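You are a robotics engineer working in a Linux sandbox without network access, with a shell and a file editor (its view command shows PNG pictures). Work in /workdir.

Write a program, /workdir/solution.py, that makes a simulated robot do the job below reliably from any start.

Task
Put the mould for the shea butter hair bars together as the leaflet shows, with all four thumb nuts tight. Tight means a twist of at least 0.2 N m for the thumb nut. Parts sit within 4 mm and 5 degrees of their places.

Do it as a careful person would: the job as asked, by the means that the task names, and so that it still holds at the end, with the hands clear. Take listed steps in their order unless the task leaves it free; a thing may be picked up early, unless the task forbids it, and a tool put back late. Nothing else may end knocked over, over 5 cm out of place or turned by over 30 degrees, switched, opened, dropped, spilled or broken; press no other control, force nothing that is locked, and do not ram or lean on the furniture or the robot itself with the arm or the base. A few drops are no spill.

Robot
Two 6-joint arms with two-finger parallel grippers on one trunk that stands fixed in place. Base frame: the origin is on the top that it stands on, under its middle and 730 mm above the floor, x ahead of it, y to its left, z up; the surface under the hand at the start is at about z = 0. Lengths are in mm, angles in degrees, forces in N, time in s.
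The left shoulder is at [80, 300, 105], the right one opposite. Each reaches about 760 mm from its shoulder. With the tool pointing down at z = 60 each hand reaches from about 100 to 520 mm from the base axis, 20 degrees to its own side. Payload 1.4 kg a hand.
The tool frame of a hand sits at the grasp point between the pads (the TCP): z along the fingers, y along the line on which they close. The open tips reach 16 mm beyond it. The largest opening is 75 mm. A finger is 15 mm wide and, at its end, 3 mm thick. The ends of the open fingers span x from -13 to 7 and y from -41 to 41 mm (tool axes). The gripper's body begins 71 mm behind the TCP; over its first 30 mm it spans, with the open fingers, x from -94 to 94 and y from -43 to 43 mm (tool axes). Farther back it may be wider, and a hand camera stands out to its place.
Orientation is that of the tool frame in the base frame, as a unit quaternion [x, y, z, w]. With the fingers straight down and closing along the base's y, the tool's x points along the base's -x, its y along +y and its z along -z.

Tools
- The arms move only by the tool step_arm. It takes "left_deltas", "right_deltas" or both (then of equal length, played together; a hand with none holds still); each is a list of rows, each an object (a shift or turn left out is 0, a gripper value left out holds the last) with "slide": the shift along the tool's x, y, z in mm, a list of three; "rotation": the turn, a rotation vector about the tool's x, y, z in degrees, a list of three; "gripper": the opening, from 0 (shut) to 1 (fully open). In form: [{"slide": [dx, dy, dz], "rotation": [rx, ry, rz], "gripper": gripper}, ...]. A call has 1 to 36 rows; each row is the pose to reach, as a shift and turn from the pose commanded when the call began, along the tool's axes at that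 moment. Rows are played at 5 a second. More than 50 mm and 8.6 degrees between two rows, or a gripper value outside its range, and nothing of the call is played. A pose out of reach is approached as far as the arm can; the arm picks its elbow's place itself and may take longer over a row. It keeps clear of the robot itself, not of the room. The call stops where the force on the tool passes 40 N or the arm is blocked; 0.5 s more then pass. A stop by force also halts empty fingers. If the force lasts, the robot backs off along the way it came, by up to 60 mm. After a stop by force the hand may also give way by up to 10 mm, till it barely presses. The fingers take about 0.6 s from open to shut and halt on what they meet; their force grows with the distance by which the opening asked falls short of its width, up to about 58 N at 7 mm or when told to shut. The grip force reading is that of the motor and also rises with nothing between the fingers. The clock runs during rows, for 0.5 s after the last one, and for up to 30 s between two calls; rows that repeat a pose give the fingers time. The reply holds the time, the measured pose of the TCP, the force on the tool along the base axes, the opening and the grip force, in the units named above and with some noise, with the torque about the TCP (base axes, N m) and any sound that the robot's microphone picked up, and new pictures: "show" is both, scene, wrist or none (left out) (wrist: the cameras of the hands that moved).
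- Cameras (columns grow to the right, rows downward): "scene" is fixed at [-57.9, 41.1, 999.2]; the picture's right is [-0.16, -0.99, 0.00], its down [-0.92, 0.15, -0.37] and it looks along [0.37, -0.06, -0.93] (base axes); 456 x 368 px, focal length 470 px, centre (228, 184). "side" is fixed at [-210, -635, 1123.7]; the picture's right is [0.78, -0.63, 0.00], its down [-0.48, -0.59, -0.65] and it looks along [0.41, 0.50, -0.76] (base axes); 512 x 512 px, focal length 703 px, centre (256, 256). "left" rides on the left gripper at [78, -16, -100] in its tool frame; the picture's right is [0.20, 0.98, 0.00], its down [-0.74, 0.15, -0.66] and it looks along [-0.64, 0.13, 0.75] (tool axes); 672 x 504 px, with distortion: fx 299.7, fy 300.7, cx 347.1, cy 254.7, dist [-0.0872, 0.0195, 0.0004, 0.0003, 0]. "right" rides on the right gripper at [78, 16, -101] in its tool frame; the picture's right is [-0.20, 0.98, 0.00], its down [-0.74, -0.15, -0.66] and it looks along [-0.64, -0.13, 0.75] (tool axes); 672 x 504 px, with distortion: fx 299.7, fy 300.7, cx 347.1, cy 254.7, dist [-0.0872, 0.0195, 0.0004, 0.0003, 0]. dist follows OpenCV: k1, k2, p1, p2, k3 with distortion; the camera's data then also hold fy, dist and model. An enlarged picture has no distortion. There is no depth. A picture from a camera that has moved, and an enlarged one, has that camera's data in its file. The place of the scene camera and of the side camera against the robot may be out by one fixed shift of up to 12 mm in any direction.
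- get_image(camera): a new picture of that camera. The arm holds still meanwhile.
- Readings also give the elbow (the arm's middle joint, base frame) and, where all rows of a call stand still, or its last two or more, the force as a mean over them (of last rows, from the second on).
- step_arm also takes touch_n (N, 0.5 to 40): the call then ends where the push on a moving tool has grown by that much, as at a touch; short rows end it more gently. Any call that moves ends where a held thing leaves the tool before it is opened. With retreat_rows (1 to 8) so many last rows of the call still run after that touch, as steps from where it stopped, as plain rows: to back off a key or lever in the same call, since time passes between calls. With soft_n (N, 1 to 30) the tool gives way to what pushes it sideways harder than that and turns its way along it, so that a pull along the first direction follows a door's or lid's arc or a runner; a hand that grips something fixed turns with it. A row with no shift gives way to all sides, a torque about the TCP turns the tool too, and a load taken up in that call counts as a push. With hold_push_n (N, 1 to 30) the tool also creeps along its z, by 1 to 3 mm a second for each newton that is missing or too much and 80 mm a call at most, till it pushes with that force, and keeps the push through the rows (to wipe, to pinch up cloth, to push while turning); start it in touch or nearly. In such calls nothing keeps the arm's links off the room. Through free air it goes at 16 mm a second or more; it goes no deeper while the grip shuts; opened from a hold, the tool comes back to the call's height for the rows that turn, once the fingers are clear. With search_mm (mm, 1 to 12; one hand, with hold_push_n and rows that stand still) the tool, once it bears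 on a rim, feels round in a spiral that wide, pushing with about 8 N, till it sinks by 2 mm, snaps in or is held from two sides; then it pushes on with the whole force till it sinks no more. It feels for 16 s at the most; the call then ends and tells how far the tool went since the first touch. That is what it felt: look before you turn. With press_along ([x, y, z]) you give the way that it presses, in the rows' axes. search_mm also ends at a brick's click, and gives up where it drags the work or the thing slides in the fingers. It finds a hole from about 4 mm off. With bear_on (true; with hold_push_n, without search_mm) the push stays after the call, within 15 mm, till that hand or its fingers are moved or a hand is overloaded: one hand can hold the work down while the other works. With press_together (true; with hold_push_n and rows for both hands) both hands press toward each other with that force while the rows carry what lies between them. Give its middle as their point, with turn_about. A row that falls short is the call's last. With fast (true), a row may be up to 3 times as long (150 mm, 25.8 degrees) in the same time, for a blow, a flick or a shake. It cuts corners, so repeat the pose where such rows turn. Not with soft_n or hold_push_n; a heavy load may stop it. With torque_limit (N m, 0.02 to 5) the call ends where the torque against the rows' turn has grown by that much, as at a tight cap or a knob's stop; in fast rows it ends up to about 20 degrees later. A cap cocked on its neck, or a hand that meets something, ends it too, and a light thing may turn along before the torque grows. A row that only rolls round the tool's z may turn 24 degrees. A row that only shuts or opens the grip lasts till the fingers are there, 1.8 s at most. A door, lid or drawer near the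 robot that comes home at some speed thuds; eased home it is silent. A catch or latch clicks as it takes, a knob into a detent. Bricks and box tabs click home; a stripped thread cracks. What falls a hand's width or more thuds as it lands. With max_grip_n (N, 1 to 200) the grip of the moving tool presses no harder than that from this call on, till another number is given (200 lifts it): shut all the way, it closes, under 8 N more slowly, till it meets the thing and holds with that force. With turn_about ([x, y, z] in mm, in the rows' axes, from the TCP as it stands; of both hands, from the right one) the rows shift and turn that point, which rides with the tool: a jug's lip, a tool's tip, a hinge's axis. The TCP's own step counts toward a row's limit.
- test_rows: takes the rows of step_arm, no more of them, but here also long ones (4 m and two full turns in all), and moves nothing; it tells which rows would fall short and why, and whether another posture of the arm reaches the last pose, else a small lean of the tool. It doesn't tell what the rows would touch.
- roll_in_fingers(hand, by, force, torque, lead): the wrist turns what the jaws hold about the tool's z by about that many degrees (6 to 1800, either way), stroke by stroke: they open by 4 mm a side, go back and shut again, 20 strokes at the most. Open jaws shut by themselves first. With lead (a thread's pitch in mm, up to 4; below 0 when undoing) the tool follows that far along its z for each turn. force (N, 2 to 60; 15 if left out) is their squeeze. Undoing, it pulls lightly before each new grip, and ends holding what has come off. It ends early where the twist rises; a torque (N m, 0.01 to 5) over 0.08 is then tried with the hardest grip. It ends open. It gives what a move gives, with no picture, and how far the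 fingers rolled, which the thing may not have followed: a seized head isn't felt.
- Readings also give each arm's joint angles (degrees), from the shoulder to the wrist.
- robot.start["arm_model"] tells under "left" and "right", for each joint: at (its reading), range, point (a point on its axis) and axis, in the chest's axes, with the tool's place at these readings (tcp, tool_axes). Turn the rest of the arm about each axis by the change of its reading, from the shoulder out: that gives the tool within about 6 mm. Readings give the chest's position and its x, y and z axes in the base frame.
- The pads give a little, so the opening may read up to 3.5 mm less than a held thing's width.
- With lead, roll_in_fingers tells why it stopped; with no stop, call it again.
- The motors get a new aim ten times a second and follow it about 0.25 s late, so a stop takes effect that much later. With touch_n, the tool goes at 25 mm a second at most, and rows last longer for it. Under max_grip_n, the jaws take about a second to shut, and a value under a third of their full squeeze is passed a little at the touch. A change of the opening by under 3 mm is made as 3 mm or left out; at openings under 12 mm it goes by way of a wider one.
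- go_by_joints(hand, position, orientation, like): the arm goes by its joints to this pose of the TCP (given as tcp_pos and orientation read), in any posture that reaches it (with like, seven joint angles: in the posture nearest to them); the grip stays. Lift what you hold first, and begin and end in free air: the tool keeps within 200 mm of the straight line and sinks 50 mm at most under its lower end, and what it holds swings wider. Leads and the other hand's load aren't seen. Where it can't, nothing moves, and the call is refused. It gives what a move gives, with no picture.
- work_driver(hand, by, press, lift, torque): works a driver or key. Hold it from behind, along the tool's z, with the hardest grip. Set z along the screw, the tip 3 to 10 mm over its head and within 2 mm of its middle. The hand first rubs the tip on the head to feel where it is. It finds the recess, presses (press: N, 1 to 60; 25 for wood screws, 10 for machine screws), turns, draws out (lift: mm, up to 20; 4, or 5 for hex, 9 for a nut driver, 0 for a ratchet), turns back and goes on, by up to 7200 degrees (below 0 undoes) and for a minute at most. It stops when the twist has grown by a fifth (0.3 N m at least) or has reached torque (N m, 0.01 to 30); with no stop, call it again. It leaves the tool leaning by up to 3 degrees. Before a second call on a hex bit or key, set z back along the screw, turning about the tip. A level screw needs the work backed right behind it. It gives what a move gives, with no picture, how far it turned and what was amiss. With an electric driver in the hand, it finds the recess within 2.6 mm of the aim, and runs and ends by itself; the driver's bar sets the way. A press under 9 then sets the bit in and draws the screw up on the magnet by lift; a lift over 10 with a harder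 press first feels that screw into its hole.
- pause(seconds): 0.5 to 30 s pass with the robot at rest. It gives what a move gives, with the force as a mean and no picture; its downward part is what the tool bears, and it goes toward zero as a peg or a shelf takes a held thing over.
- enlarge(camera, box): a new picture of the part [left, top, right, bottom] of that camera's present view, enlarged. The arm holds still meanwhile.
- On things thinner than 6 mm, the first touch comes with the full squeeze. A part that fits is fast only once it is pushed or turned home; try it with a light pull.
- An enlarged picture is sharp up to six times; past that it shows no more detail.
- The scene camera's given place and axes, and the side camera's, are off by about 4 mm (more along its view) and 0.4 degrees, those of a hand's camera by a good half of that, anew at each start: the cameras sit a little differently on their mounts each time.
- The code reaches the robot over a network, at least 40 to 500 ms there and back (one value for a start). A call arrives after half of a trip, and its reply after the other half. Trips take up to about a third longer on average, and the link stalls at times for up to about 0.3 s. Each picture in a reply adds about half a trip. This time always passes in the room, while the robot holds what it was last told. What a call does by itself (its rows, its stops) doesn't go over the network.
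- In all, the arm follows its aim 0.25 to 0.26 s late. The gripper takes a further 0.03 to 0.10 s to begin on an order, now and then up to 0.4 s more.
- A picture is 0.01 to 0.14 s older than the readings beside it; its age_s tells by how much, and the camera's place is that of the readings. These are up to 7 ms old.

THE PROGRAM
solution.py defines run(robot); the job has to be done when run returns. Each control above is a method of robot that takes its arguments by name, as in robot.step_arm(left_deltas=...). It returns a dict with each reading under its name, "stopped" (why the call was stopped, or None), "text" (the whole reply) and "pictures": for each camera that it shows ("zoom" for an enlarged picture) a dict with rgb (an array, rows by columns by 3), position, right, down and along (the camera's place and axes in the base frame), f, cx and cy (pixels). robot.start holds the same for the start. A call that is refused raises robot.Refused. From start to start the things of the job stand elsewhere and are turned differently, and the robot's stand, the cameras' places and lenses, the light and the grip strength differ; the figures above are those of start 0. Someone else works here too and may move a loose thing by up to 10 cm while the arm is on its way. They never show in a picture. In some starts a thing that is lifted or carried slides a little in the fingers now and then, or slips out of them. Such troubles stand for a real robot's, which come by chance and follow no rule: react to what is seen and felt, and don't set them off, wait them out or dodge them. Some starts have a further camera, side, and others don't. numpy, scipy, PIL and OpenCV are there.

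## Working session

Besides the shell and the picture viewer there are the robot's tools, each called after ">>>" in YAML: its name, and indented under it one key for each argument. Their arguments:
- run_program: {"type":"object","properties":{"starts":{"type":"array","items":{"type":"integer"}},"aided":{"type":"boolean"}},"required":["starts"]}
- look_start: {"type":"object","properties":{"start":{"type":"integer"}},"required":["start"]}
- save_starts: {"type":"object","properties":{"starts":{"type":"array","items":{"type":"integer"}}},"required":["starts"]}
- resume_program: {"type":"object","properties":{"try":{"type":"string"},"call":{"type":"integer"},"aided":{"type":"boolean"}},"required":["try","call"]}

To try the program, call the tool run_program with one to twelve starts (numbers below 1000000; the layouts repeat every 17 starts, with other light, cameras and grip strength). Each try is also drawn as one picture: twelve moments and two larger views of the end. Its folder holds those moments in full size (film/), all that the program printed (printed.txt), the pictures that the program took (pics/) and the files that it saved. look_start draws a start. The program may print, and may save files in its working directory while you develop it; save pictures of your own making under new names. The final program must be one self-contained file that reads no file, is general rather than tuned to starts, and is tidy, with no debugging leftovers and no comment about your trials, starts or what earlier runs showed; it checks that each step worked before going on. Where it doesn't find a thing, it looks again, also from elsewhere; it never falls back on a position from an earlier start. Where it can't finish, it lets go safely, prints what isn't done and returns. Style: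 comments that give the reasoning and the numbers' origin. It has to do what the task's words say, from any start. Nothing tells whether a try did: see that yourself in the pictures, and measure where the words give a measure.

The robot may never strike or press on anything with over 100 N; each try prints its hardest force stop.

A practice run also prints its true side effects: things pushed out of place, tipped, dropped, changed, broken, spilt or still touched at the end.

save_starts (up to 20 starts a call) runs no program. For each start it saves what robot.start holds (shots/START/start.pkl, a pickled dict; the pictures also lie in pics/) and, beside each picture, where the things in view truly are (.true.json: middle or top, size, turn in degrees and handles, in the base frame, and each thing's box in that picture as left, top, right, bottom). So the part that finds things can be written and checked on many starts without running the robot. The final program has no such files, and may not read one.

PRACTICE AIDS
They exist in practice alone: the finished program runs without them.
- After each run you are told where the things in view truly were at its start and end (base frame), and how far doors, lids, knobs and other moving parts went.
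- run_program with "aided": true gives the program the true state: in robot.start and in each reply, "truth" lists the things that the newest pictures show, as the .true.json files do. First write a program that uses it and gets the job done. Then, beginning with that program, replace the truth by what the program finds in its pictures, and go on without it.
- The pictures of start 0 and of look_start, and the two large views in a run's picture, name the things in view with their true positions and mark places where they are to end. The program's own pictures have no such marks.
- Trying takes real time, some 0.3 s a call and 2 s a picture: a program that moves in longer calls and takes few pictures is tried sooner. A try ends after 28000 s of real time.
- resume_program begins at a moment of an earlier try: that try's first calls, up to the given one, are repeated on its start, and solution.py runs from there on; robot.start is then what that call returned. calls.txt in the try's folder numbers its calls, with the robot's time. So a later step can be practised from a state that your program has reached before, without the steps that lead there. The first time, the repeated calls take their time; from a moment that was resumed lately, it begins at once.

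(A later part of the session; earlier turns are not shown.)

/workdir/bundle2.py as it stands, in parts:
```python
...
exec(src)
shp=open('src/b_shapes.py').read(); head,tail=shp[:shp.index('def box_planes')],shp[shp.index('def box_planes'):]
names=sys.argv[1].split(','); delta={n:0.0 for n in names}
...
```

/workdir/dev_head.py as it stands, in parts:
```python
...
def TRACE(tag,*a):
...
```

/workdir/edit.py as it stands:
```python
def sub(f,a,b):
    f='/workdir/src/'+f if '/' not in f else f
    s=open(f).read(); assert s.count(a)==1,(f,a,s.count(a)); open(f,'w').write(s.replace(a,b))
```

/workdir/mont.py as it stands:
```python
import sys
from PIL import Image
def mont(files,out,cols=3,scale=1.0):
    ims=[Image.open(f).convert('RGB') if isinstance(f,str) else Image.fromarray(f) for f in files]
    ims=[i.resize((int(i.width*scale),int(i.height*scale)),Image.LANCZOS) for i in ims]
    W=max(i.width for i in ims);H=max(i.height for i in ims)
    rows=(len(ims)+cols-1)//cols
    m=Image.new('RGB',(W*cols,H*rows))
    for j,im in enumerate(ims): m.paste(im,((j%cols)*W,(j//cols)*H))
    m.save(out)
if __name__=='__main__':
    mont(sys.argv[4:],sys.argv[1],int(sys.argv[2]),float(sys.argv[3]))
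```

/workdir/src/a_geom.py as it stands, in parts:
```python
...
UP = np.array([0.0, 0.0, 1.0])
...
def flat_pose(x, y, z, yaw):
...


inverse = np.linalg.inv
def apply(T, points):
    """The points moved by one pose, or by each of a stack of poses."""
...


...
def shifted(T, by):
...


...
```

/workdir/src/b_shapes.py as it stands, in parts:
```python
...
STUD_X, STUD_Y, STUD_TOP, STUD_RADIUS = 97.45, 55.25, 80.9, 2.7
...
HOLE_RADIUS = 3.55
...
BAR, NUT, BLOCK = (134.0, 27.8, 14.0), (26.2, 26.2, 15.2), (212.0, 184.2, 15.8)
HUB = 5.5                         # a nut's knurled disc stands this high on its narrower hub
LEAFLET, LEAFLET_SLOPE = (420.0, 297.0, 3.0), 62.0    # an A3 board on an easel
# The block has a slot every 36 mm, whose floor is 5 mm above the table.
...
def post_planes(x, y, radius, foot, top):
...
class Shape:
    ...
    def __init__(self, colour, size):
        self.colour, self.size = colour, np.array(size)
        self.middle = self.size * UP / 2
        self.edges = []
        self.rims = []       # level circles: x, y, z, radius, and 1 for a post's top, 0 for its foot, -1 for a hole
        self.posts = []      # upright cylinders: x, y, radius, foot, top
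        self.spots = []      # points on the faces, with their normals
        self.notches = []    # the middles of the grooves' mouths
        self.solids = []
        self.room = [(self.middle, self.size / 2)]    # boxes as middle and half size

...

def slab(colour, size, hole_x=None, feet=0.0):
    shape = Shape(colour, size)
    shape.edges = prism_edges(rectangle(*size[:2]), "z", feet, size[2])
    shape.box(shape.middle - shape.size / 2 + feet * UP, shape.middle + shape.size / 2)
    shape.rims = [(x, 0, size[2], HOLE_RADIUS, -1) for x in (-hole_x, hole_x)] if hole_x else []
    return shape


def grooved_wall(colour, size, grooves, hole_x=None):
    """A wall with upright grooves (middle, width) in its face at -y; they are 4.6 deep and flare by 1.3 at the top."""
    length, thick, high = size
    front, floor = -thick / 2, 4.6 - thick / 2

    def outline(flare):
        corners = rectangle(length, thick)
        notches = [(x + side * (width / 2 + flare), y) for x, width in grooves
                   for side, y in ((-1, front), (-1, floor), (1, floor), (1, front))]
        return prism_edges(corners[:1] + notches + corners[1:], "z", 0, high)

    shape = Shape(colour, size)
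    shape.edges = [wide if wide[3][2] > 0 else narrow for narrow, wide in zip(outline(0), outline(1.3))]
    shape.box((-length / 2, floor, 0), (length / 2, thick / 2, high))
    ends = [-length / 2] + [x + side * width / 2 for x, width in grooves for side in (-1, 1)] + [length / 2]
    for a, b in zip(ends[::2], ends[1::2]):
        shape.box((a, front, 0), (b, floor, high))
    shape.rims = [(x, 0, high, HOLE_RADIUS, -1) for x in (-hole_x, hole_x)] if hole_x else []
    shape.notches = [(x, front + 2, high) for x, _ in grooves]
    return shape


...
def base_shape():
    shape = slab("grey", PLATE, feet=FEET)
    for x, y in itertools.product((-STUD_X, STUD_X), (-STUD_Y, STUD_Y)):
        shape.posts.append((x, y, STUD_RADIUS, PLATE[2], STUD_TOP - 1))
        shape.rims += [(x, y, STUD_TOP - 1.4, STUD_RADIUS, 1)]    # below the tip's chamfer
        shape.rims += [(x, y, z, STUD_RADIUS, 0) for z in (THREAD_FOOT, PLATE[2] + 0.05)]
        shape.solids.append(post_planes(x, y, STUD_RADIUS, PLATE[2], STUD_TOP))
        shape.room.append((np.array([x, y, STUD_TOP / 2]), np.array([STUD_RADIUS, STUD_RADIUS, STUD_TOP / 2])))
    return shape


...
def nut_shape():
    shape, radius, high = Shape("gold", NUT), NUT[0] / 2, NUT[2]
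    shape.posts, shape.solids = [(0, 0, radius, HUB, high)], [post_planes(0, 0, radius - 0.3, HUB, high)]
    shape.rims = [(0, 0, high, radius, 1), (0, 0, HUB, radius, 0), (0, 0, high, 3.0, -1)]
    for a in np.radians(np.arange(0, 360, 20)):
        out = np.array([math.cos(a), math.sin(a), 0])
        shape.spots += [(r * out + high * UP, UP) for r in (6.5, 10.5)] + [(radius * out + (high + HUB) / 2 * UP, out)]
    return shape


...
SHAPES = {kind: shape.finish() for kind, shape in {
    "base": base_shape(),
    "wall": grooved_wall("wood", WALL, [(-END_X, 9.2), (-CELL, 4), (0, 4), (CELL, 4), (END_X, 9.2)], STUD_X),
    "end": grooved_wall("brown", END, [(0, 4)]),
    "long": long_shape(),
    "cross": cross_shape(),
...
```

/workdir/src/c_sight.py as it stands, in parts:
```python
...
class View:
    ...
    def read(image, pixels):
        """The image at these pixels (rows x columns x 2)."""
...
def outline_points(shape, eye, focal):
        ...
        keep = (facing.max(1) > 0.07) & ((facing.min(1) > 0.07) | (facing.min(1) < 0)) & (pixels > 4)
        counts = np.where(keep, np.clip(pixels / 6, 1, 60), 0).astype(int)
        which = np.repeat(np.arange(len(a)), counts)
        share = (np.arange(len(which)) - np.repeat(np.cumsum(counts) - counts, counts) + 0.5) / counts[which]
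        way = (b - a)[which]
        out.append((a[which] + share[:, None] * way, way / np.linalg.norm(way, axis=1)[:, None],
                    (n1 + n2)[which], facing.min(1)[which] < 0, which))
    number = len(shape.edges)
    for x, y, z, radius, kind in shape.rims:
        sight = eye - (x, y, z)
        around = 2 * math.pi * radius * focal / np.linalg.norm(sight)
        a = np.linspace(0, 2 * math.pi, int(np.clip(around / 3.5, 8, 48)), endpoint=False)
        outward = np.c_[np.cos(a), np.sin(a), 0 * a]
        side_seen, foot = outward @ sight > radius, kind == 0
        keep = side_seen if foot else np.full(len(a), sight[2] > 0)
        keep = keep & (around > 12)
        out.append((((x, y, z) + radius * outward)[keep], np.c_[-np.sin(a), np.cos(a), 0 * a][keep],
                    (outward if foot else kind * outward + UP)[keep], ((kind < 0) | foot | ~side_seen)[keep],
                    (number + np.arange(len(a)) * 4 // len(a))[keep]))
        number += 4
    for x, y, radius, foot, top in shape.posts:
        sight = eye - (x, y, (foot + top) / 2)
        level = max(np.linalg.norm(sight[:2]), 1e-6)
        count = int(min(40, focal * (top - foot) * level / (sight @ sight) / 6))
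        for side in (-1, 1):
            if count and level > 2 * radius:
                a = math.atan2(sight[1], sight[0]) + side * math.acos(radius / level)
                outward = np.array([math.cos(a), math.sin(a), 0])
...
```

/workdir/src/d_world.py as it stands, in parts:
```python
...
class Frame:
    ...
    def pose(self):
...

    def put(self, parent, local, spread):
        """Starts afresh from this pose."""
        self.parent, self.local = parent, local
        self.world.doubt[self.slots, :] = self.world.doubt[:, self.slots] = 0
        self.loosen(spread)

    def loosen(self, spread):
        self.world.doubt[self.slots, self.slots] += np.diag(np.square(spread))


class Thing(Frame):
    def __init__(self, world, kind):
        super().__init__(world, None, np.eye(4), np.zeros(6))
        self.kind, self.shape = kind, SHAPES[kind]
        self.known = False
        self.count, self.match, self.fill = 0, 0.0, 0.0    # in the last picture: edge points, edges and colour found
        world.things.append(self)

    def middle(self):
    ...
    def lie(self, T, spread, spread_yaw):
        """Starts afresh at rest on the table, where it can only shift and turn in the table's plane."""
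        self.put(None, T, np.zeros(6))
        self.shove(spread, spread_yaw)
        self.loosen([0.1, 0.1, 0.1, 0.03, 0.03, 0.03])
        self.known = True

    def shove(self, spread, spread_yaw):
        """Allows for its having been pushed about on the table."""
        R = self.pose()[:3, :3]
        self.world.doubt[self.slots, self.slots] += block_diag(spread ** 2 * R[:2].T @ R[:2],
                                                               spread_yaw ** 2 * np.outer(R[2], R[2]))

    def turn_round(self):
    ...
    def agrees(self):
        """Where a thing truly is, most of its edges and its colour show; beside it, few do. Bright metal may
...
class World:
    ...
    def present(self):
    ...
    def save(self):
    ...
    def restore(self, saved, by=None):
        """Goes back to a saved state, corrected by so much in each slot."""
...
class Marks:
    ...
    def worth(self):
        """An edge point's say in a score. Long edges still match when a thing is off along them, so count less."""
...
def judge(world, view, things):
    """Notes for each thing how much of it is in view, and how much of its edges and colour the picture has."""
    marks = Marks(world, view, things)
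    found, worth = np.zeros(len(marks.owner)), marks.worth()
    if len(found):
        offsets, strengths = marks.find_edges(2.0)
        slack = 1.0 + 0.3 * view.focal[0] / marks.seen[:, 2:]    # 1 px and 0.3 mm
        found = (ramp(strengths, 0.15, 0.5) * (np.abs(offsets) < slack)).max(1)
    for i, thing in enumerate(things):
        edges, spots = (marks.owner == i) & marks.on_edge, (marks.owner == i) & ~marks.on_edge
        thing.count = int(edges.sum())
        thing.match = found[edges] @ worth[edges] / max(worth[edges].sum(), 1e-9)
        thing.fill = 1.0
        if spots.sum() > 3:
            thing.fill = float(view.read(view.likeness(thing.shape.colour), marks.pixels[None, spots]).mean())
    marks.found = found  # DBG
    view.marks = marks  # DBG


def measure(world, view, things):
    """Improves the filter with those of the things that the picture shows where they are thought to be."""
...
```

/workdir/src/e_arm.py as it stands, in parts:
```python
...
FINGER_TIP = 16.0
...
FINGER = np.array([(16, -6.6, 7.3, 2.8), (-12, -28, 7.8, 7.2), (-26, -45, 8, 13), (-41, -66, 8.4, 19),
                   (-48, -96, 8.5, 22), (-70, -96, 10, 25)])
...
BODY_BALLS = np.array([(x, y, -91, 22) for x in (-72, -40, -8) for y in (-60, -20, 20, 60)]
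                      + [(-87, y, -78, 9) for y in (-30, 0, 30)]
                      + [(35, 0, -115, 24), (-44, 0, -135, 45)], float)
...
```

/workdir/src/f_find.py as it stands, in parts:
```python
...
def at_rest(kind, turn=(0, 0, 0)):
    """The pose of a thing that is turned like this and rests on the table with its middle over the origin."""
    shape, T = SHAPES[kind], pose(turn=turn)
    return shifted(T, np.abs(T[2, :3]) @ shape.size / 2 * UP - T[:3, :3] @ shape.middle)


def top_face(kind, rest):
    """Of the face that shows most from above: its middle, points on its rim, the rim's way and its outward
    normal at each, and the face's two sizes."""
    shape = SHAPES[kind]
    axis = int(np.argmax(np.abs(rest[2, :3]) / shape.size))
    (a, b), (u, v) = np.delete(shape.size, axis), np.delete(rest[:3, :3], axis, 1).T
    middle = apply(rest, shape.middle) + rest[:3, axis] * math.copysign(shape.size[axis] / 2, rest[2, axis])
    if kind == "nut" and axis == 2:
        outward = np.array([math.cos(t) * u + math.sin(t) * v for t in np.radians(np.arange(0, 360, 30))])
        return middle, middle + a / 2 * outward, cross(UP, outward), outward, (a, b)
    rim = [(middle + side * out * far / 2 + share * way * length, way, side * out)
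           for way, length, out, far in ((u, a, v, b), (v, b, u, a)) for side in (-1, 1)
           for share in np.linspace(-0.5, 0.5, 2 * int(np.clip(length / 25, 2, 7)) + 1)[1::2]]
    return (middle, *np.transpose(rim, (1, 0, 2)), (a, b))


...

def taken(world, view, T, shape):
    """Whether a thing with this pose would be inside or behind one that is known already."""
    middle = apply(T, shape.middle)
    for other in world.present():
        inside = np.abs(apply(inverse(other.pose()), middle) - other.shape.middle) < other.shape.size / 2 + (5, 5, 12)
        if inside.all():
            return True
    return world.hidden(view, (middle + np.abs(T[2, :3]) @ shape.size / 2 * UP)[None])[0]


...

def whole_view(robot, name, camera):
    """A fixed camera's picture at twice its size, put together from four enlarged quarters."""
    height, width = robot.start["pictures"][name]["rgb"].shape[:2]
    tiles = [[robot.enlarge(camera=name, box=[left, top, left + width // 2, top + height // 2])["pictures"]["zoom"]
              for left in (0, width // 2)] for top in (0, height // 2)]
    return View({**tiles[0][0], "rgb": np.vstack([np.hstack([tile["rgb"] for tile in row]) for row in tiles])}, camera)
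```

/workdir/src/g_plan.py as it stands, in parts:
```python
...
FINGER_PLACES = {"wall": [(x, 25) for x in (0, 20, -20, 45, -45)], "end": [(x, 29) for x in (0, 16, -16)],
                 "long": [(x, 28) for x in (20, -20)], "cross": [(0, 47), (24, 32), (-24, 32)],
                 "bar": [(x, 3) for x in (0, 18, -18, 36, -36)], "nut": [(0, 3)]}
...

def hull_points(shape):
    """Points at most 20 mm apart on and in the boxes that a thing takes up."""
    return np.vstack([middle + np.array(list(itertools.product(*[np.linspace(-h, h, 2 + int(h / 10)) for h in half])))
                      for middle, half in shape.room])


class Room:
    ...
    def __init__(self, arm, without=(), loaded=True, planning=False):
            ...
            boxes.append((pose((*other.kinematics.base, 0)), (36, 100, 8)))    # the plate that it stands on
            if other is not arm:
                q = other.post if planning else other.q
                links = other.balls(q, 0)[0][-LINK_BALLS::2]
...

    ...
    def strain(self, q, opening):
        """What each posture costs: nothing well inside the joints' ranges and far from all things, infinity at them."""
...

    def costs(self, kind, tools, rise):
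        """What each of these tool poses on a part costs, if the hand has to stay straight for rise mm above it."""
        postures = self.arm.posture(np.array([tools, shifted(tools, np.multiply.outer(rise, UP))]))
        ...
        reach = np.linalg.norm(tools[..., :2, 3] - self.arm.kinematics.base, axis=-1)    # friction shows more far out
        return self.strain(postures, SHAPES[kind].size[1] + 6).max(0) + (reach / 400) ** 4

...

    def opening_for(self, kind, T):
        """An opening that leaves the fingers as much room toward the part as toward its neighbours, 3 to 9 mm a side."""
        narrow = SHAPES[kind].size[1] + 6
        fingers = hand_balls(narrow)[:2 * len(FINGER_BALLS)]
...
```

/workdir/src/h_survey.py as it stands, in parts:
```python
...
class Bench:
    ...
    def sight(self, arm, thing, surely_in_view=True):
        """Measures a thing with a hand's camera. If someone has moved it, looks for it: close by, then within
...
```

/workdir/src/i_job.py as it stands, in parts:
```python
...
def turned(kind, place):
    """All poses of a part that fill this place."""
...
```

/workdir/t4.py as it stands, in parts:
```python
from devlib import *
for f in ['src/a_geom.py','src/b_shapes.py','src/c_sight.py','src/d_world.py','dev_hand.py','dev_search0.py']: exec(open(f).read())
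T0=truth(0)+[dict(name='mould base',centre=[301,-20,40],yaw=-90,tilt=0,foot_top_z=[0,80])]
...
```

```bash
cd /workdir; grep -v "  view\|in hand\|test_rows" runs/016_start116/log.txt | grep -n "plan nut\|TROUBLE\|at grasp\|stopped\|->" | tail -22 | cut -c1-260; grep -h "step_arm ->" runs/01[4-7]*/log.txt | cut -c13-200 | sed 's/[0-9.-]\+/N/g' | sort | uniq -c | sort -rn | head -20
```

```text
164: 473  893.1 plan nut left cost 3.5 spot 0 margin 6 grasp [-0.3  2.  19. ] [ 0. -0. -1.]
166: 483  929.8 at grasp [-0.9  0.5  0. ] [ 0.1  0.3 -0.1]
195: 558 1130.8 step_arm -> left joints allow a turn about the tool's z of: [40.0, -210.0] | stopped in row 9 (left hand): the torque grew by the amount asked; the commanded pose is now the measured one
201: 570 1150.2 plan nut left cost 4.1 spot 0 margin 6 grasp [-1.5 -1.3 19. ] [ 0.  0. -1.]
203: 577 1167.2 at grasp [0.5 0.3 1.7] [ 0.1 -0.3 -0.1]
234: 658 1378.8 step_arm -> left joints allow a turn about the tool's z of: [150.0, -90.0] | stopped in row 11 (left hand): the torque grew by the amount asked; the commanded pose is now the measured one
243: 673 1400.6 plan nut right cost 4.2 spot 0 margin 6 grasp [-0.3 -2.  19. ] [ 0.  0. -1.]
245: 682 1425.1 at grasp [ 0.9 -0.6 -0.5] [-0.2 -0.2  0.1]
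281: 770 1654.4 step_arm -> right joints allow a turn about the tool's z of: [70.0, -170.0] | stopped in row 5 (right hand): the torque grew by the amount asked; the commanded pose is now the measured one
290: 817 1684.4 plan nut left cost 15.0 spot 1 margin 6 grasp [ 3.1 -5.4 20.2] [-0.3  0.4 -0.9]
293: 825 1712.9 TROUBLE the left arm stopped: it fell short
295: 909 1717.1 TROUBLE no hand can bring the nut to its place
297: 991 1717.1 TROUBLE no hand can bring the nut to its place
299:1073 1717.1 TROUBLE no hand can bring the nut to its place
301:1155 1717.1 TROUBLE no hand can bring the nut to its place
303:1237 1717.1 TROUBLE no hand can bring the nut to its place
305:1319 1717.1 TROUBLE no hand can bring the nut to its place
307:1401 1717.1 TROUBLE no hand can bring the nut to its place
309:1483 1717.1 TROUBLE no hand can bring the nut to its place
311:1565 1717.1 TROUBLE no hand can bring the nut to its place
313:1647 1717.1 TROUBLE no hand can bring the nut to its place
315:1729 1717.1 TROUBLE no hand can bring the nut to its place
     27 step_arm N> left joints allow a turn about the tool's z of: [N, N] | heard: thud
     12 step_arm N> left joints allow a turn about the tool's z of: [N, N] | stopped in row N (left hand): the torque grew by the amount asked; the commanded pose is now the measured one
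      9 step_arm N> left joints allow a turn about the tool's z of: [N, N] | stops so far: N, the hardest at N N | stopped in row N (left hand): the force on the tool passed its limit at
      8 step_arm N> right joints allow a turn about the tool's z of: [N, N] | stopped in row N (right hand): the torque grew by the amount asked; the commanded pose is now the measured one
      5 step_arm N> left joints allow a turn about the tool's z of: [N, N] | stops so far: N, the hardest at N N | stopped in row N (left hand): the force on the tool passed its limit a
      5 step_arm N> left joints allow a turn about the tool's z of: [N, N] | stopped in row N (left hand): the held thing left the tool; the commanded pose is now the measured one
      2 step_arm N> right joints allow a turn about the tool's z of: [N, N] | heard: thud
      1 step_arm N> right joints allow a turn about the tool's z of: [N, N] | stopped in row N (right hand): the torque grew by the amount asked; the commanded pose is now the measured on
      1 step_arm N> right joints allow a turn about the tool's z of: [N, N] | stopped in row N (right hand): the held thing left the tool; the commanded pose is now the measured one
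      1 step_arm N> left joints allow a turn about the tool's z of: [N, N] | heard: thud, thud
```

```bash
cd /workdir; grep "held thing left" runs/01[0-7]*/log.txt | cut -c1-60; ls runs/016_start116/pics | grep png | tail -6; python3 mont.py v/m.png 2 1.2 runs/016_start116/pics/885_left.png runs/016_start116/pics/883_left.png
```

```text
runs/014_start0/log.txt: 430  931.7 step_arm -> left joints 
runs/014_start0/log.txt: 430  931.7 TROUBLE the left arm sto
runs/014_start3/log.txt: 452  831.5 step_arm -> left joints 
runs/014_start3/log.txt: 452  831.5 TROUBLE the left arm sto
runs/015_start11/log.txt: 447 1060.5 step_arm -> left joints
runs/015_start11/log.txt: 447 1060.5 TROUBLE the left arm st
runs/015_start11/log.txt:8037 8700.8 step_arm -> right joint
runs/015_start11/log.txt:8037 8700.8 TROUBLE the right arm s
runs/016_start116/log.txt: 463  866.6 step_arm -> left joint
runs/016_start116/log.txt: 463  866.6 TROUBLE the left arm s
runs/016_start118/log.txt:  22   63.9 step_arm -> left joint
runs/016_start118/log.txt:  22   63.9 TROUBLE the left arm s
845_right.png
846_zoom.png
879_right.png
881_left.png
883_left.png
885_left.png
```

View /workdir/v/m.png

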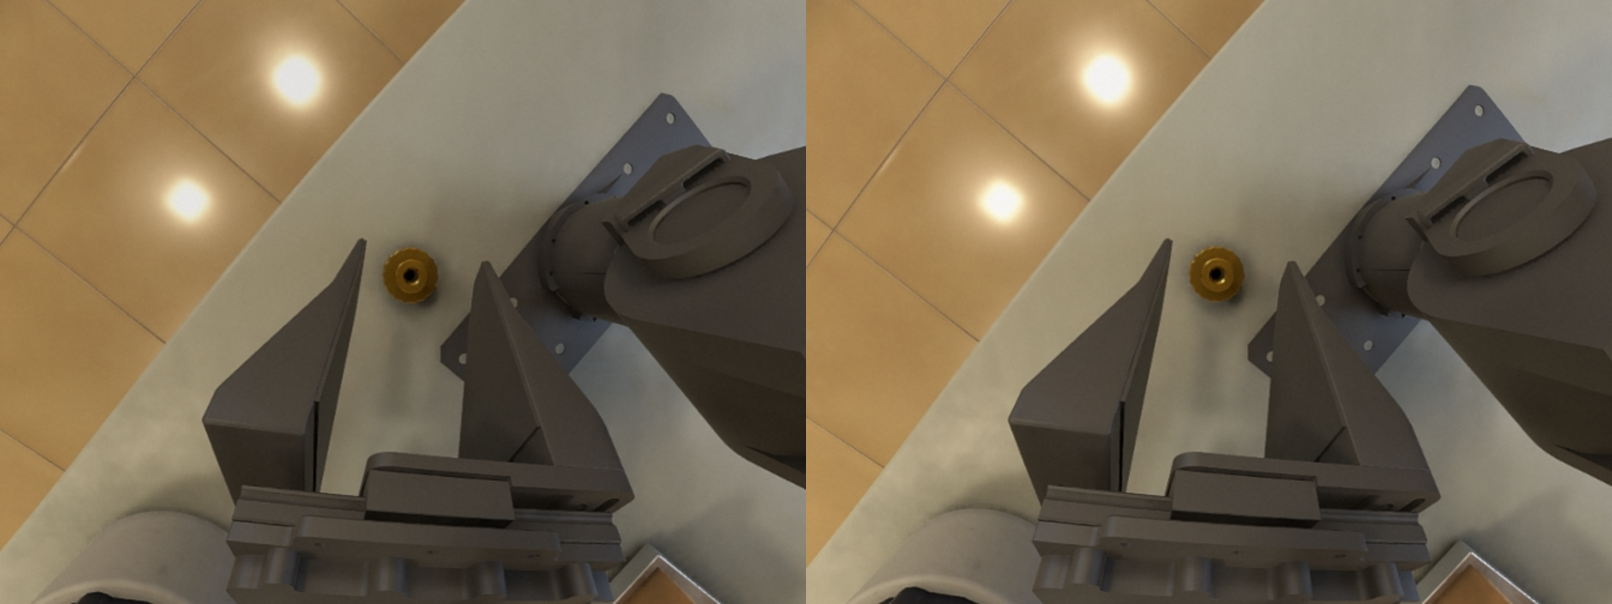

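```bash
cd /workdir; for d in 014_start0 014_start3 015_start11 016_start118; do echo == $d; grep -v "  view\|in hand\|test_rows" runs/$d/log.txt | grep -m1 -B5 -A4 "held thing left" | cut -c1-150; done; grep -h "in hand" runs/01[4-6]*/log.txt | awk '{ if ($5>3 && $10>0.7) print }' | wc -l
```

```text
== 014_start0
 424  913.5 stroke 8 arc 240 nut [-0.6 -0.   0.1] hand [-1.   0.2 22.1] base [304.5 -24.9   7.1] 89.2
 425  918.7 width 24.8 force 8.0
 426  924.7 lag [ 0.7  0.1  0.3  0.4 -2.1 -1.5] F [2.2, -2.0, 1.3] M [-0.09, -0.05, 0.15] width 25.5
 428  927.9 twist [-0.5 -0.5  0.7 -0.5 -0.2 -1.7] F [4.3, -4.6, 0.9] M [0.0, -0.1, 0.32] width 24.8
 429  929.5 twist [-0.3 -0.7  0.9 -0.8 -0.5 -1.4] F [4.8, -5.5, 2.3] M [0.01, -0.07, 0.34] width 24.8
 430  931.7 step_arm -> left joints allow a turn about the tool's z of: [0.0, -230.0] | stopped in row 4 (left hand): the held thing left the tool; th
 430  931.7 TROUBLE the left arm stopped: stopped in row 4 (left hand): the held thing left the tool; the commanded pose is now the measured one
 430  931.7 CHECKPOINT nut
 430  931.7 plan nut right cost 3.6 spot 0 margin 6 grasp [-0.1 -0.5 19. ] [ 0.  0. -1.]
 439  959.6 near [1.2 1.9 2.9] [ 0.4  0.3 -0.2]
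== 014_start3
 444  810.9 twist [-0.1 -0.4  0.5 -0.1 -0.  -2.9] F [2.1, -8.5, 2.9] M [0.29, -0.04, 0.08] width 24.1
 445  812.3 twist [-0.1 -0.4  0.6 -0.1  0.  -2.9] F [1.8, -7.2, 1.5] M [0.24, 0.0, 0.12] width 24.1
 446  813.7 twist [-0.2 -0.5  0.7 -0.3 -0.1 -2.6] F [0.8, -7.7, 2.3] M [0.3, -0.07, 0.06] width 24.1
 450  821.3 stroke 8 arc 240 nut [-0.1 -0.1  0.8] hand [-0.2 -0.4 21.2] base [ 298.1 -118.9    6.9] 89.5
 451  825.2 width 26.0 force 13.0
 452  831.5 step_arm -> left joints allow a turn about the tool's z of: [10.0, -230.0] | stopped in row 25 (left hand): the held thing left the tool; 
 452  831.5 TROUBLE the left arm stopped: stopped in row 25 (left hand): the held thing left the tool; the commanded pose is now the measured one
 452  831.5 CHECKPOINT nut
 452  831.5 plan nut right cost 4.1 spot 0 margin 6 grasp [ 0.5 -0.2 19. ] [-0.  0. -1.]
 462  860.9 near [0.6 0.5 2.7] [-0.4  0.3 -0.2]
== 015_start11
 436 1028.9 wound back arc 246 nut 1.3 hand [-1.7  2.2 23.1] base [300.1  39.1   7.1] 89.5
 438 1036.9 spin lag [ 0.6  1.2 -0.8  0.3 -1.3 -2.2] M [0.06, 0.06, 0.1] width 24.6
 439 1040.3 spin lag [-0.3 -0.8  1.2  0.9 -1.2 -1.9] M [-0.13, 0.06, 0.15] width 24.6
 444 1049.7 wound back arc 246 nut 0.7 hand [-1.4  1.8 22. ] base [300.3  39.    7.1] 89.5
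 446 1059.0 spin lag [ 0.6  1.4 -1.4 -3.  -1.  -3. ] M [0.15, -0.02, 0.08] width 19.6
 447 1060.5 step_arm -> left joints allow a turn about the tool's z of: [120.0, -130.0] | stopped in row 1 (left hand): the held thing left the tool; 
 447 1060.5 TROUBLE the left arm stopped: stopped in row 1 (left hand): the held thing left the tool; the commanded pose is now the measured one
 449 1064.0 CHECKPOINT nut
 459 1078.5 wound back arc 246 nut 0.6 hand [-0.3 -0.6 23. ] base [300.4  39.1   7.1] 89.5
 461 1083.4 twist 0.26 lag [-0.3  0.9 -1.5 -0.  -0.1 -1.5] F [-5.9, 2.2, -3.1] M [-0.07, -0.04, 0.26] width 24.2 54.1
== 016_start118
   0    0.0 mount [  78.5   14.7 -100.1] match 0.99
   4   16.9 CHECKPOINT wall ['174836', '119336'] 14
  10   23.3 plan wall left cost 0.9 spot 0 margin 6 grasp [ 2. -0. 41.] [-0.  0. -1.]
  17   51.9 near [ 2.5 -0.6 -2.6] [0.3 0.4 0.1]
  19   55.8 at grasp [-0.7 -0.1 -1.2] [-0.1  0.3 -0.1]
  22   63.9 step_arm -> left joints allow a turn about the tool's z of: [30.0, -20.0] | stopped in row 9 (left hand): the held thing left the tool; th
  22   63.9 TROUBLE the left arm stopped: stopped in row 9 (left hand): the held thing left the tool; the commanded pose is now the measured one
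  22   63.9 CHECKPOINT wall ['296652', '214280'] 77
  24   64.8 DROPPED wall at [443.  357.9 134.2]
  31   83.6 plan wall left cost 1.2 spot 0 margin 6 grasp [-2.  0. 41.] [ 0.  0. -1.]
17
```

```bash
cd /workdir; cp -r src old/src_018; cat > e2.py <<'EOF'
from edit import sub
# ---- shapes
sub('b_shapes.py','''HUB = 5.5                         # a nut's knurled disc stands this high on its narrower hub
''','''HUB, HUB_RADIUS = 5.5, 6.5        # a nut's knurled disc stands this high on its narrower hub
''')
sub('b_shapes.py','''        self.rims = []       # level circles: x, y, z, radius, and 1 for a post's top, 0 for its foot, -1 for a hole
''','''        self.rims = []       # level circles: x, y, z, radius, a post's "end" or "foot" or a "hole", facing up (1) or down
''')
sub('b_shapes.py','''def slab(colour''','''def holes(hole_x, high):
    return [(x, 0, z, HOLE_RADIUS, "hole", up) for x in (-hole_x, hole_x) for z, up in ((high, 1), (0, -1))] if hole_x else []


def slab(colour''')
sub('b_shapes.py','''[(x, 0, size[2], HOLE_RADIUS, -1) for x in (-hole_x, hole_x)] if hole_x else []''','holes(hole_x, size[2])')
sub('b_shapes.py','''[(x, 0, high, HOLE_RADIUS, -1) for x in (-hole_x, hole_x)] if hole_x else []''','holes(hole_x, high)')
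sub('b_shapes.py','STUD_TOP - 1.4, STUD_RADIUS, 1)]','STUD_TOP - 1.4, STUD_RADIUS, "end", 1)]')
sub('b_shapes.py','[(x, y, z, STUD_RADIUS, 0) for z','[(x, y, z, STUD_RADIUS, "foot", 1) for z')
sub('b_shapes.py','''    shape.posts, shape.solids = [(0, 0, radius, HUB, high)], [post_planes(0, 0, radius - 0.3, HUB, high)]
    shape.rims = [(0, 0, high, radius, 1), (0, 0, HUB, radius, 0), (0, 0, high, 3.0, -1)]
''','''    shape.posts = [(0, 0, radius, HUB, high), (0, 0, HUB_RADIUS, 0, HUB)]
    shape.solids = [post_planes(0, 0, radius - 0.3, HUB, high), post_planes(0, 0, HUB_RADIUS - 0.3, 0, HUB)]
    shape.rims = [(0, 0, *rim) for rim in ((high, radius, "end", 1), (HUB, radius, "end", -1), (HUB, HUB_RADIUS, "foot", -1),
                                           (0, HUB_RADIUS, "end", -1), (high, 3.0, "hole", 1), (0, 3.0, "hole", -1))]
''')
sub('b_shapes.py','''        shape.spots += [(r * out + high * UP, UP) for r in (6.5, 10.5)] + [(radius * out + (high + HUB) / 2 * UP, out)]
''','''        shape.spots += [(6.5 * out + high * UP, UP), (10.5 * out + high * UP, UP), (10.5 * out + HUB * UP, -UP),
                        (radius * out + (high + HUB) / 2 * UP, out)]
''')
sub('c_sight.py','''    for x, y, z, radius, kind in shape.rims:''','''    for x, y, z, radius, kind, up in shape.rims:''')
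sub('c_sight.py','''        side_seen, foot = outward @ sight > radius, kind == 0
        keep = side_seen if foot else np.full(len(a), sight[2] > 0)
        keep = keep & (around > 12)
        out.append((((x, y, z) + radius * outward)[keep], np.c_[-np.sin(a), np.cos(a), 0 * a][keep],
                    (outward if foot else kind * outward + UP)[keep], ((kind < 0) | foot | ~side_seen)[keep],
                    (number + np.arange(len(a)) * 4 // len(a))[keep]))
''','''        side, face = outward @ sight > radius, np.full(len(a), up * sight[2] > 0)    # which of the two are seen
        keep = {"end": side | face, "foot": side & face, "hole": face}[kind] & (around > 12)
        out.append((((x, y, z) + radius * outward)[keep], np.c_[-np.sin(a), np.cos(a), 0 * a][keep],
                    (up * UP + (-outward if kind == "hole" else outward))[keep], ((kind != "end") | (side != face))[keep],
                    (number + np.arange(len(a)) * 4 // len(a))[keep]))
''')
# ---- world
sub('d_world.py','''    def loosen(self, spread):
        self.world.doubt[self.slots, self.slots] += np.diag(np.square(spread))
''','''    def loosen(self, spread, parents_axes=False):
        axes = self.local[:3, :3].T if parents_axes else np.eye(3)
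        root = block_diag(axes, axes) * spread
        self.world.doubt[self.slots, self.slots] += root @ root.T
''')
sub('d_world.py','''        self.count, self.match, self.fill = 0, 0.0, 0.0    # in the last picture: edge points, edges and colour found
''','''        self.count, self.match, self.fill = 0, 0.0, 0.0    # in the last picture: edge points, edges and colour found
        self.evidence = 0.0                                # the edges found there less those missed
''')
sub('d_world.py','''        thing.fill = 1.0
''','''        thing.evidence, thing.fill = (2 * found[edges] - 1) @ worth[edges], 1.0
''')
sub('d_world.py','''    def shove(self, spread, spread_yaw):
        """Allows for its having been pushed about on the table."""
        R = self.pose()[:3, :3]
        self.world.doubt[self.slots, self.slots] += block_diag(spread ** 2 * R[:2].T @ R[:2],
                                                               spread_yaw ** 2 * np.outer(R[2], R[2]))
''','''    def shove(self, spread, spread_yaw):
        """Allows for its having been pushed about on the table."""
        self.loosen([spread, spread, 0, 0, 0, spread_yaw], parents_axes=True)
''')
sub('d_world.py','''        self.put(None, T, np.zeros(6))
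''','''        self.put(None, T)
''')
sub('d_world.py','''    def put(self, parent, local, spread):''','''    def put(self, parent, local, spread=np.zeros(6)):''')
# ---- find
sub('f_find.py','''    shape, T = SHAPES[kind], pose(turn=turn)
    return shifted(T, np.abs(T[2, :3]) @ shape.size / 2 * UP - T[:3, :3] @ shape.middle)
''','''    (middle, half), T = SHAPES[kind].room[0], pose(turn=turn)
    return shifted(T, np.abs(T[2, :3]) @ half * UP - T[:3, :3] @ middle)
''')
sub('f_find.py','''    """Of the face that shows most from above: its middle, points on its rim, the rim's way and its outward
    normal at each, and the face's two sizes."""
    shape = SHAPES[kind]
    axis = int(np.argmax(np.abs(rest[2, :3]) / shape.size))
    (a, b), (u, v) = np.delete(shape.size, axis), np.delete(rest[:3, :3], axis, 1).T
    middle = apply(rest, shape.middle) + rest[:3, axis] * math.copysign(shape.size[axis] / 2, rest[2, axis])
''','''    """Of the face that shows most from above, or of a thin part's broad face: its middle, points on its rim, the
    rim's way and its outward normal at each, and the face's two sizes."""
    middle, half = SHAPES[kind].room[0]
    axis = 1 if half[1] < 5 else int(np.argmax(np.abs(rest[2, :3]) / half))
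    (a, b), (u, v) = np.delete(2 * half, axis), np.delete(rest[:3, :3], axis, 1).T
    middle = apply(rest, middle) + rest[:3, axis] * math.copysign(half[axis], rest[2, axis])
''')
sub('f_find.py','''def taken(world, view, T, shape):
    """Whether a thing with this pose would be inside or behind one that is known already."""
    middle = apply(T, shape.middle)
    for other in world.present():
        inside = np.abs(apply(inverse(other.pose()), middle) - other.shape.middle) < other.shape.size / 2 + (5, 5, 12)
        if inside.all():
            return True
''','''def taken(world, view, T, shape, beneath=()):
    """Whether a thing with this pose would be inside or behind one that is known already, and is not beneath it."""
    middle = apply(T, shape.middle)
    for other in world.present():
        inside = np.abs(apply(inverse(other.pose()), middle) - other.shape.middle) < other.shape.size / 2 + (4, 4, 12)
        if inside.all() and other not in beneath:
            return True
''')
sub('f_find.py','''def whole_view(''','''def look_alikes(part, T, heading):
    """The poses that fill the same box as T does. The top and the bottom of a wall look much the same; one that
    stands is taken to be upright, and one that has toppled to point the way that it did before."""
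    about = pose(part.shape.room[0][0])
    turns = [(0, 0, 0), (180, 0, 0), (0, 180, 0), (0, 0, 180)][:4 if part.shape.notches else 2]
    poses = [T @ about @ pose(turn=turn) @ inverse(about) for turn in turns]
    if part.kind == "bar":    # it is the same either way up
        return [max(poses, key=lambda P: P[2, 2])]
    if part.shape.notches:
        return [P for P in poses if (P[2, 2] if abs(P[2, 2]) > 0.5 else P[:3, 0] @ heading) > 0]
    return poses


def choose(world, view, part, poses):
    """Gives a part that one of these poses for which the picture speaks most, if it speaks for any. Each is tried
    as it is and as if the part leant on something; a known part is also tried with all that is known of it."""
    saved, best, best_state = world.save(), 0, None
    for T, leaning in [(None, False)] * part.known + list(itertools.product(poses, (False, True))):
        if T is not None:
            part.lie(T, 4, 3)
            part.loosen(leaning * np.array([0, 0, 4, 7, 7, 0]), parents_axes=True)
        measure(world, view, [part])
        evidence = part.evidence * (1.15 if T is None else 0.8 if leaning else 1)    # more freedom fits more
        TRACE("choice", part.kind, part.pose(), T is None, leaning, part.count, part.match, part.fill, evidence)  # DBG
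        if part.agrees() and evidence > best:
            best, best_state = evidence, world.save()
        world.restore(saved)
    world.restore(best_state or saved)
    part.known = best_state is not None


def whole_view(''')
# ---- plan
s=open('src/g_plan.py').read()
a=s.index('PAD_X = '); b=s.index('def hull_points')
s=s[:a]+'''# A part that lies on its side is taken across its height, clear of its grooves, slots and tab.
LYING_PLACES = {"wall": [(x, 5) for x in (20, -20, 62, -62)], "end": [(x, 1.5) for x in (26, -26)],
                "long": [(x, 1.5) for x in (20, -20, 62, -62)], "cross": [(x, 1.5) for x in (33, -33)],
                "bar": [(x, 10) for x in (18, -18, 36, -36)], "nut": [(0, 8)]}
PAD_X = -2.0    # the middle of a finger's width, 7 mm up from its tip


class Grasps:
    """The tool's poses in the frame of a part that has rolled by so much about its length: from above and across
    it, either way round, upright or leaning along it."""

    def __init__(self, kind, roll):
        shape, rest, rows = SHAPES[kind], at_rest(kind, (roll, 0, 0)), []
        lying, high = roll % 180 != 0, np.abs(rest[2, :3]) @ shape.size
        self.upright, self.flat = roll == 0, high < 10    # the fingertips have to touch down beside a flat part
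        self.up, self.width = rest[2, :3], 2 * np.abs(rest[1, :3]) @ shape.room[0][1]
        for yaw, lean, (along, height) in itertools.product(range(0, 360, 20 if kind == "nut" and not lying else 180),
                                                            range(-20, 21, 10) if self.flat else range(-50, 41, 10),
                                                            (LYING_PLACES if lying else FINGER_PLACES)[kind]):
            G = flat_pose(0, 0, 0, yaw) @ pose(turn=(0, 180 - lean, 0))
            *tips, pad = apply(G, [(x, 0, FINGER_TIP) for x in (*FINGER[0, 1:3], PAD_X)])
            G = inverse(rest) @ shifted(G, (along - pad[0], -pad[1], height - min(tip[2] for tip in tips)))
            outside = np.maximum(np.abs(apply(G, BODY_BALLS[:, :3]) - shape.middle) - shape.size / 2, 0)
            if (np.linalg.norm(outside, axis=1) - BODY_BALLS[:, 3]).min() < 8:    # the gripper's body would meet the part
                continue
            # A positive lean brings the hand's camera down, from where it judges distances less well.
            cost = (lean / (8 if self.flat else 18 if lean > 0 else 30)) ** 2 + (7 * along / shape.size[0]) ** 2
            rows.append((G, cost, high - height + 8, kind != "nut" or lean == 0))
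        # rise: up to where the tips are 8 mm over the part. final: a nut has to be held straight to be turned.
        self.poses, self.costs, self.rises, self.final = [np.array(column) for column in zip(*rows)]


ALL_GRASPS = {kind: [Grasps(kind, roll) for roll in (0, 90, 180, 270)] for kind in FINGER_PLACES}
GRASPS = {kind: by_roll[0] for kind, by_roll in ALL_GRASPS.items()}


def grasps_for(part):
    """The grasps on that side of a part which is up; on its top as long as it leans by less than 53 degrees."""
    return max(ALL_GRASPS[part.kind], key=lambda grasps: part.pose()[2, :3] @ grasps.up + 0.2 * grasps.upright)


'''+s[b:]
open('src/g_plan.py','w').write(s)
sub('g_plan.py','            if other is not arm:\n','            if other is not arm and other not in without:\n')
sub('g_plan.py','def costs(self, kind, tools, rise):','def costs(self, width, tools, rise):')
sub('g_plan.py','"""What each of these tool poses on a part costs,','"""What each of these tool poses on a part so wide costs,')
sub('g_plan.py','self.strain(postures, SHAPES[kind].size[1] + 6)','self.strain(postures, width + 6)')
sub('g_plan.py','def opening_for(self, kind, T):','def opening_for(self, width, T):')
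sub('g_plan.py','narrow = SHAPES[kind].size[1] + 6','narrow = width + 6')
EOF
python3 e2.py; grep -n "costs(\|opening_for(" src/*.py | grep -v "def "
```

```text
src/h_survey.py:83:            tries, spread = tries[np.argsort(costs(tries))[:20]], spread / 2
src/i_job.py:63:        take = np.array([[Room(arm, [part], planning=True).costs(kind, part.pose() @ grasps.poses, grasps.rises) + grasps.costs
src/i_job.py:69:            put[j, a, grasps.final] = Room(arm, parts, planning=True).costs(kind, tools, ENTRY[kind] + HOVER - place[2, 3]).min(0)
src/i_job.py:87:                    there = onward + Room(arm, [part], planning=True).costs(kind, spots @ grasps.poses[g], 20)
src/i_job.py:103:        opening, near = room.opening_for(part.kind, T), shifted(T, grasps.rises[g] * UP)
src/i_job.py:123:                take = Room(arm, [part], loaded=False, planning=True).costs(part.kind, poses @ grasps.poses[g], grasps.rises[g])
src/i_job.py:143:        opening = Room(arm, [part]).opening_for(kind, part.pose() @ grasp)
src/i_job.py:193:        costs = Room(arm, loaded=False).costs(arm.held.kind, tools, rise).clip(0, 99) - arm.leeway(arm.posture(tools)) / 100
src/i_job.py:202:        arm.grip(Room(arm, [part]).opening_for(part.kind, arm.tool.pose()))
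src/i_job.py:470:        costs = onward.clip(0, 99) + Room(arm, loaded=False).costs(part.kind, spots @ inverse(part.local), 20)
```

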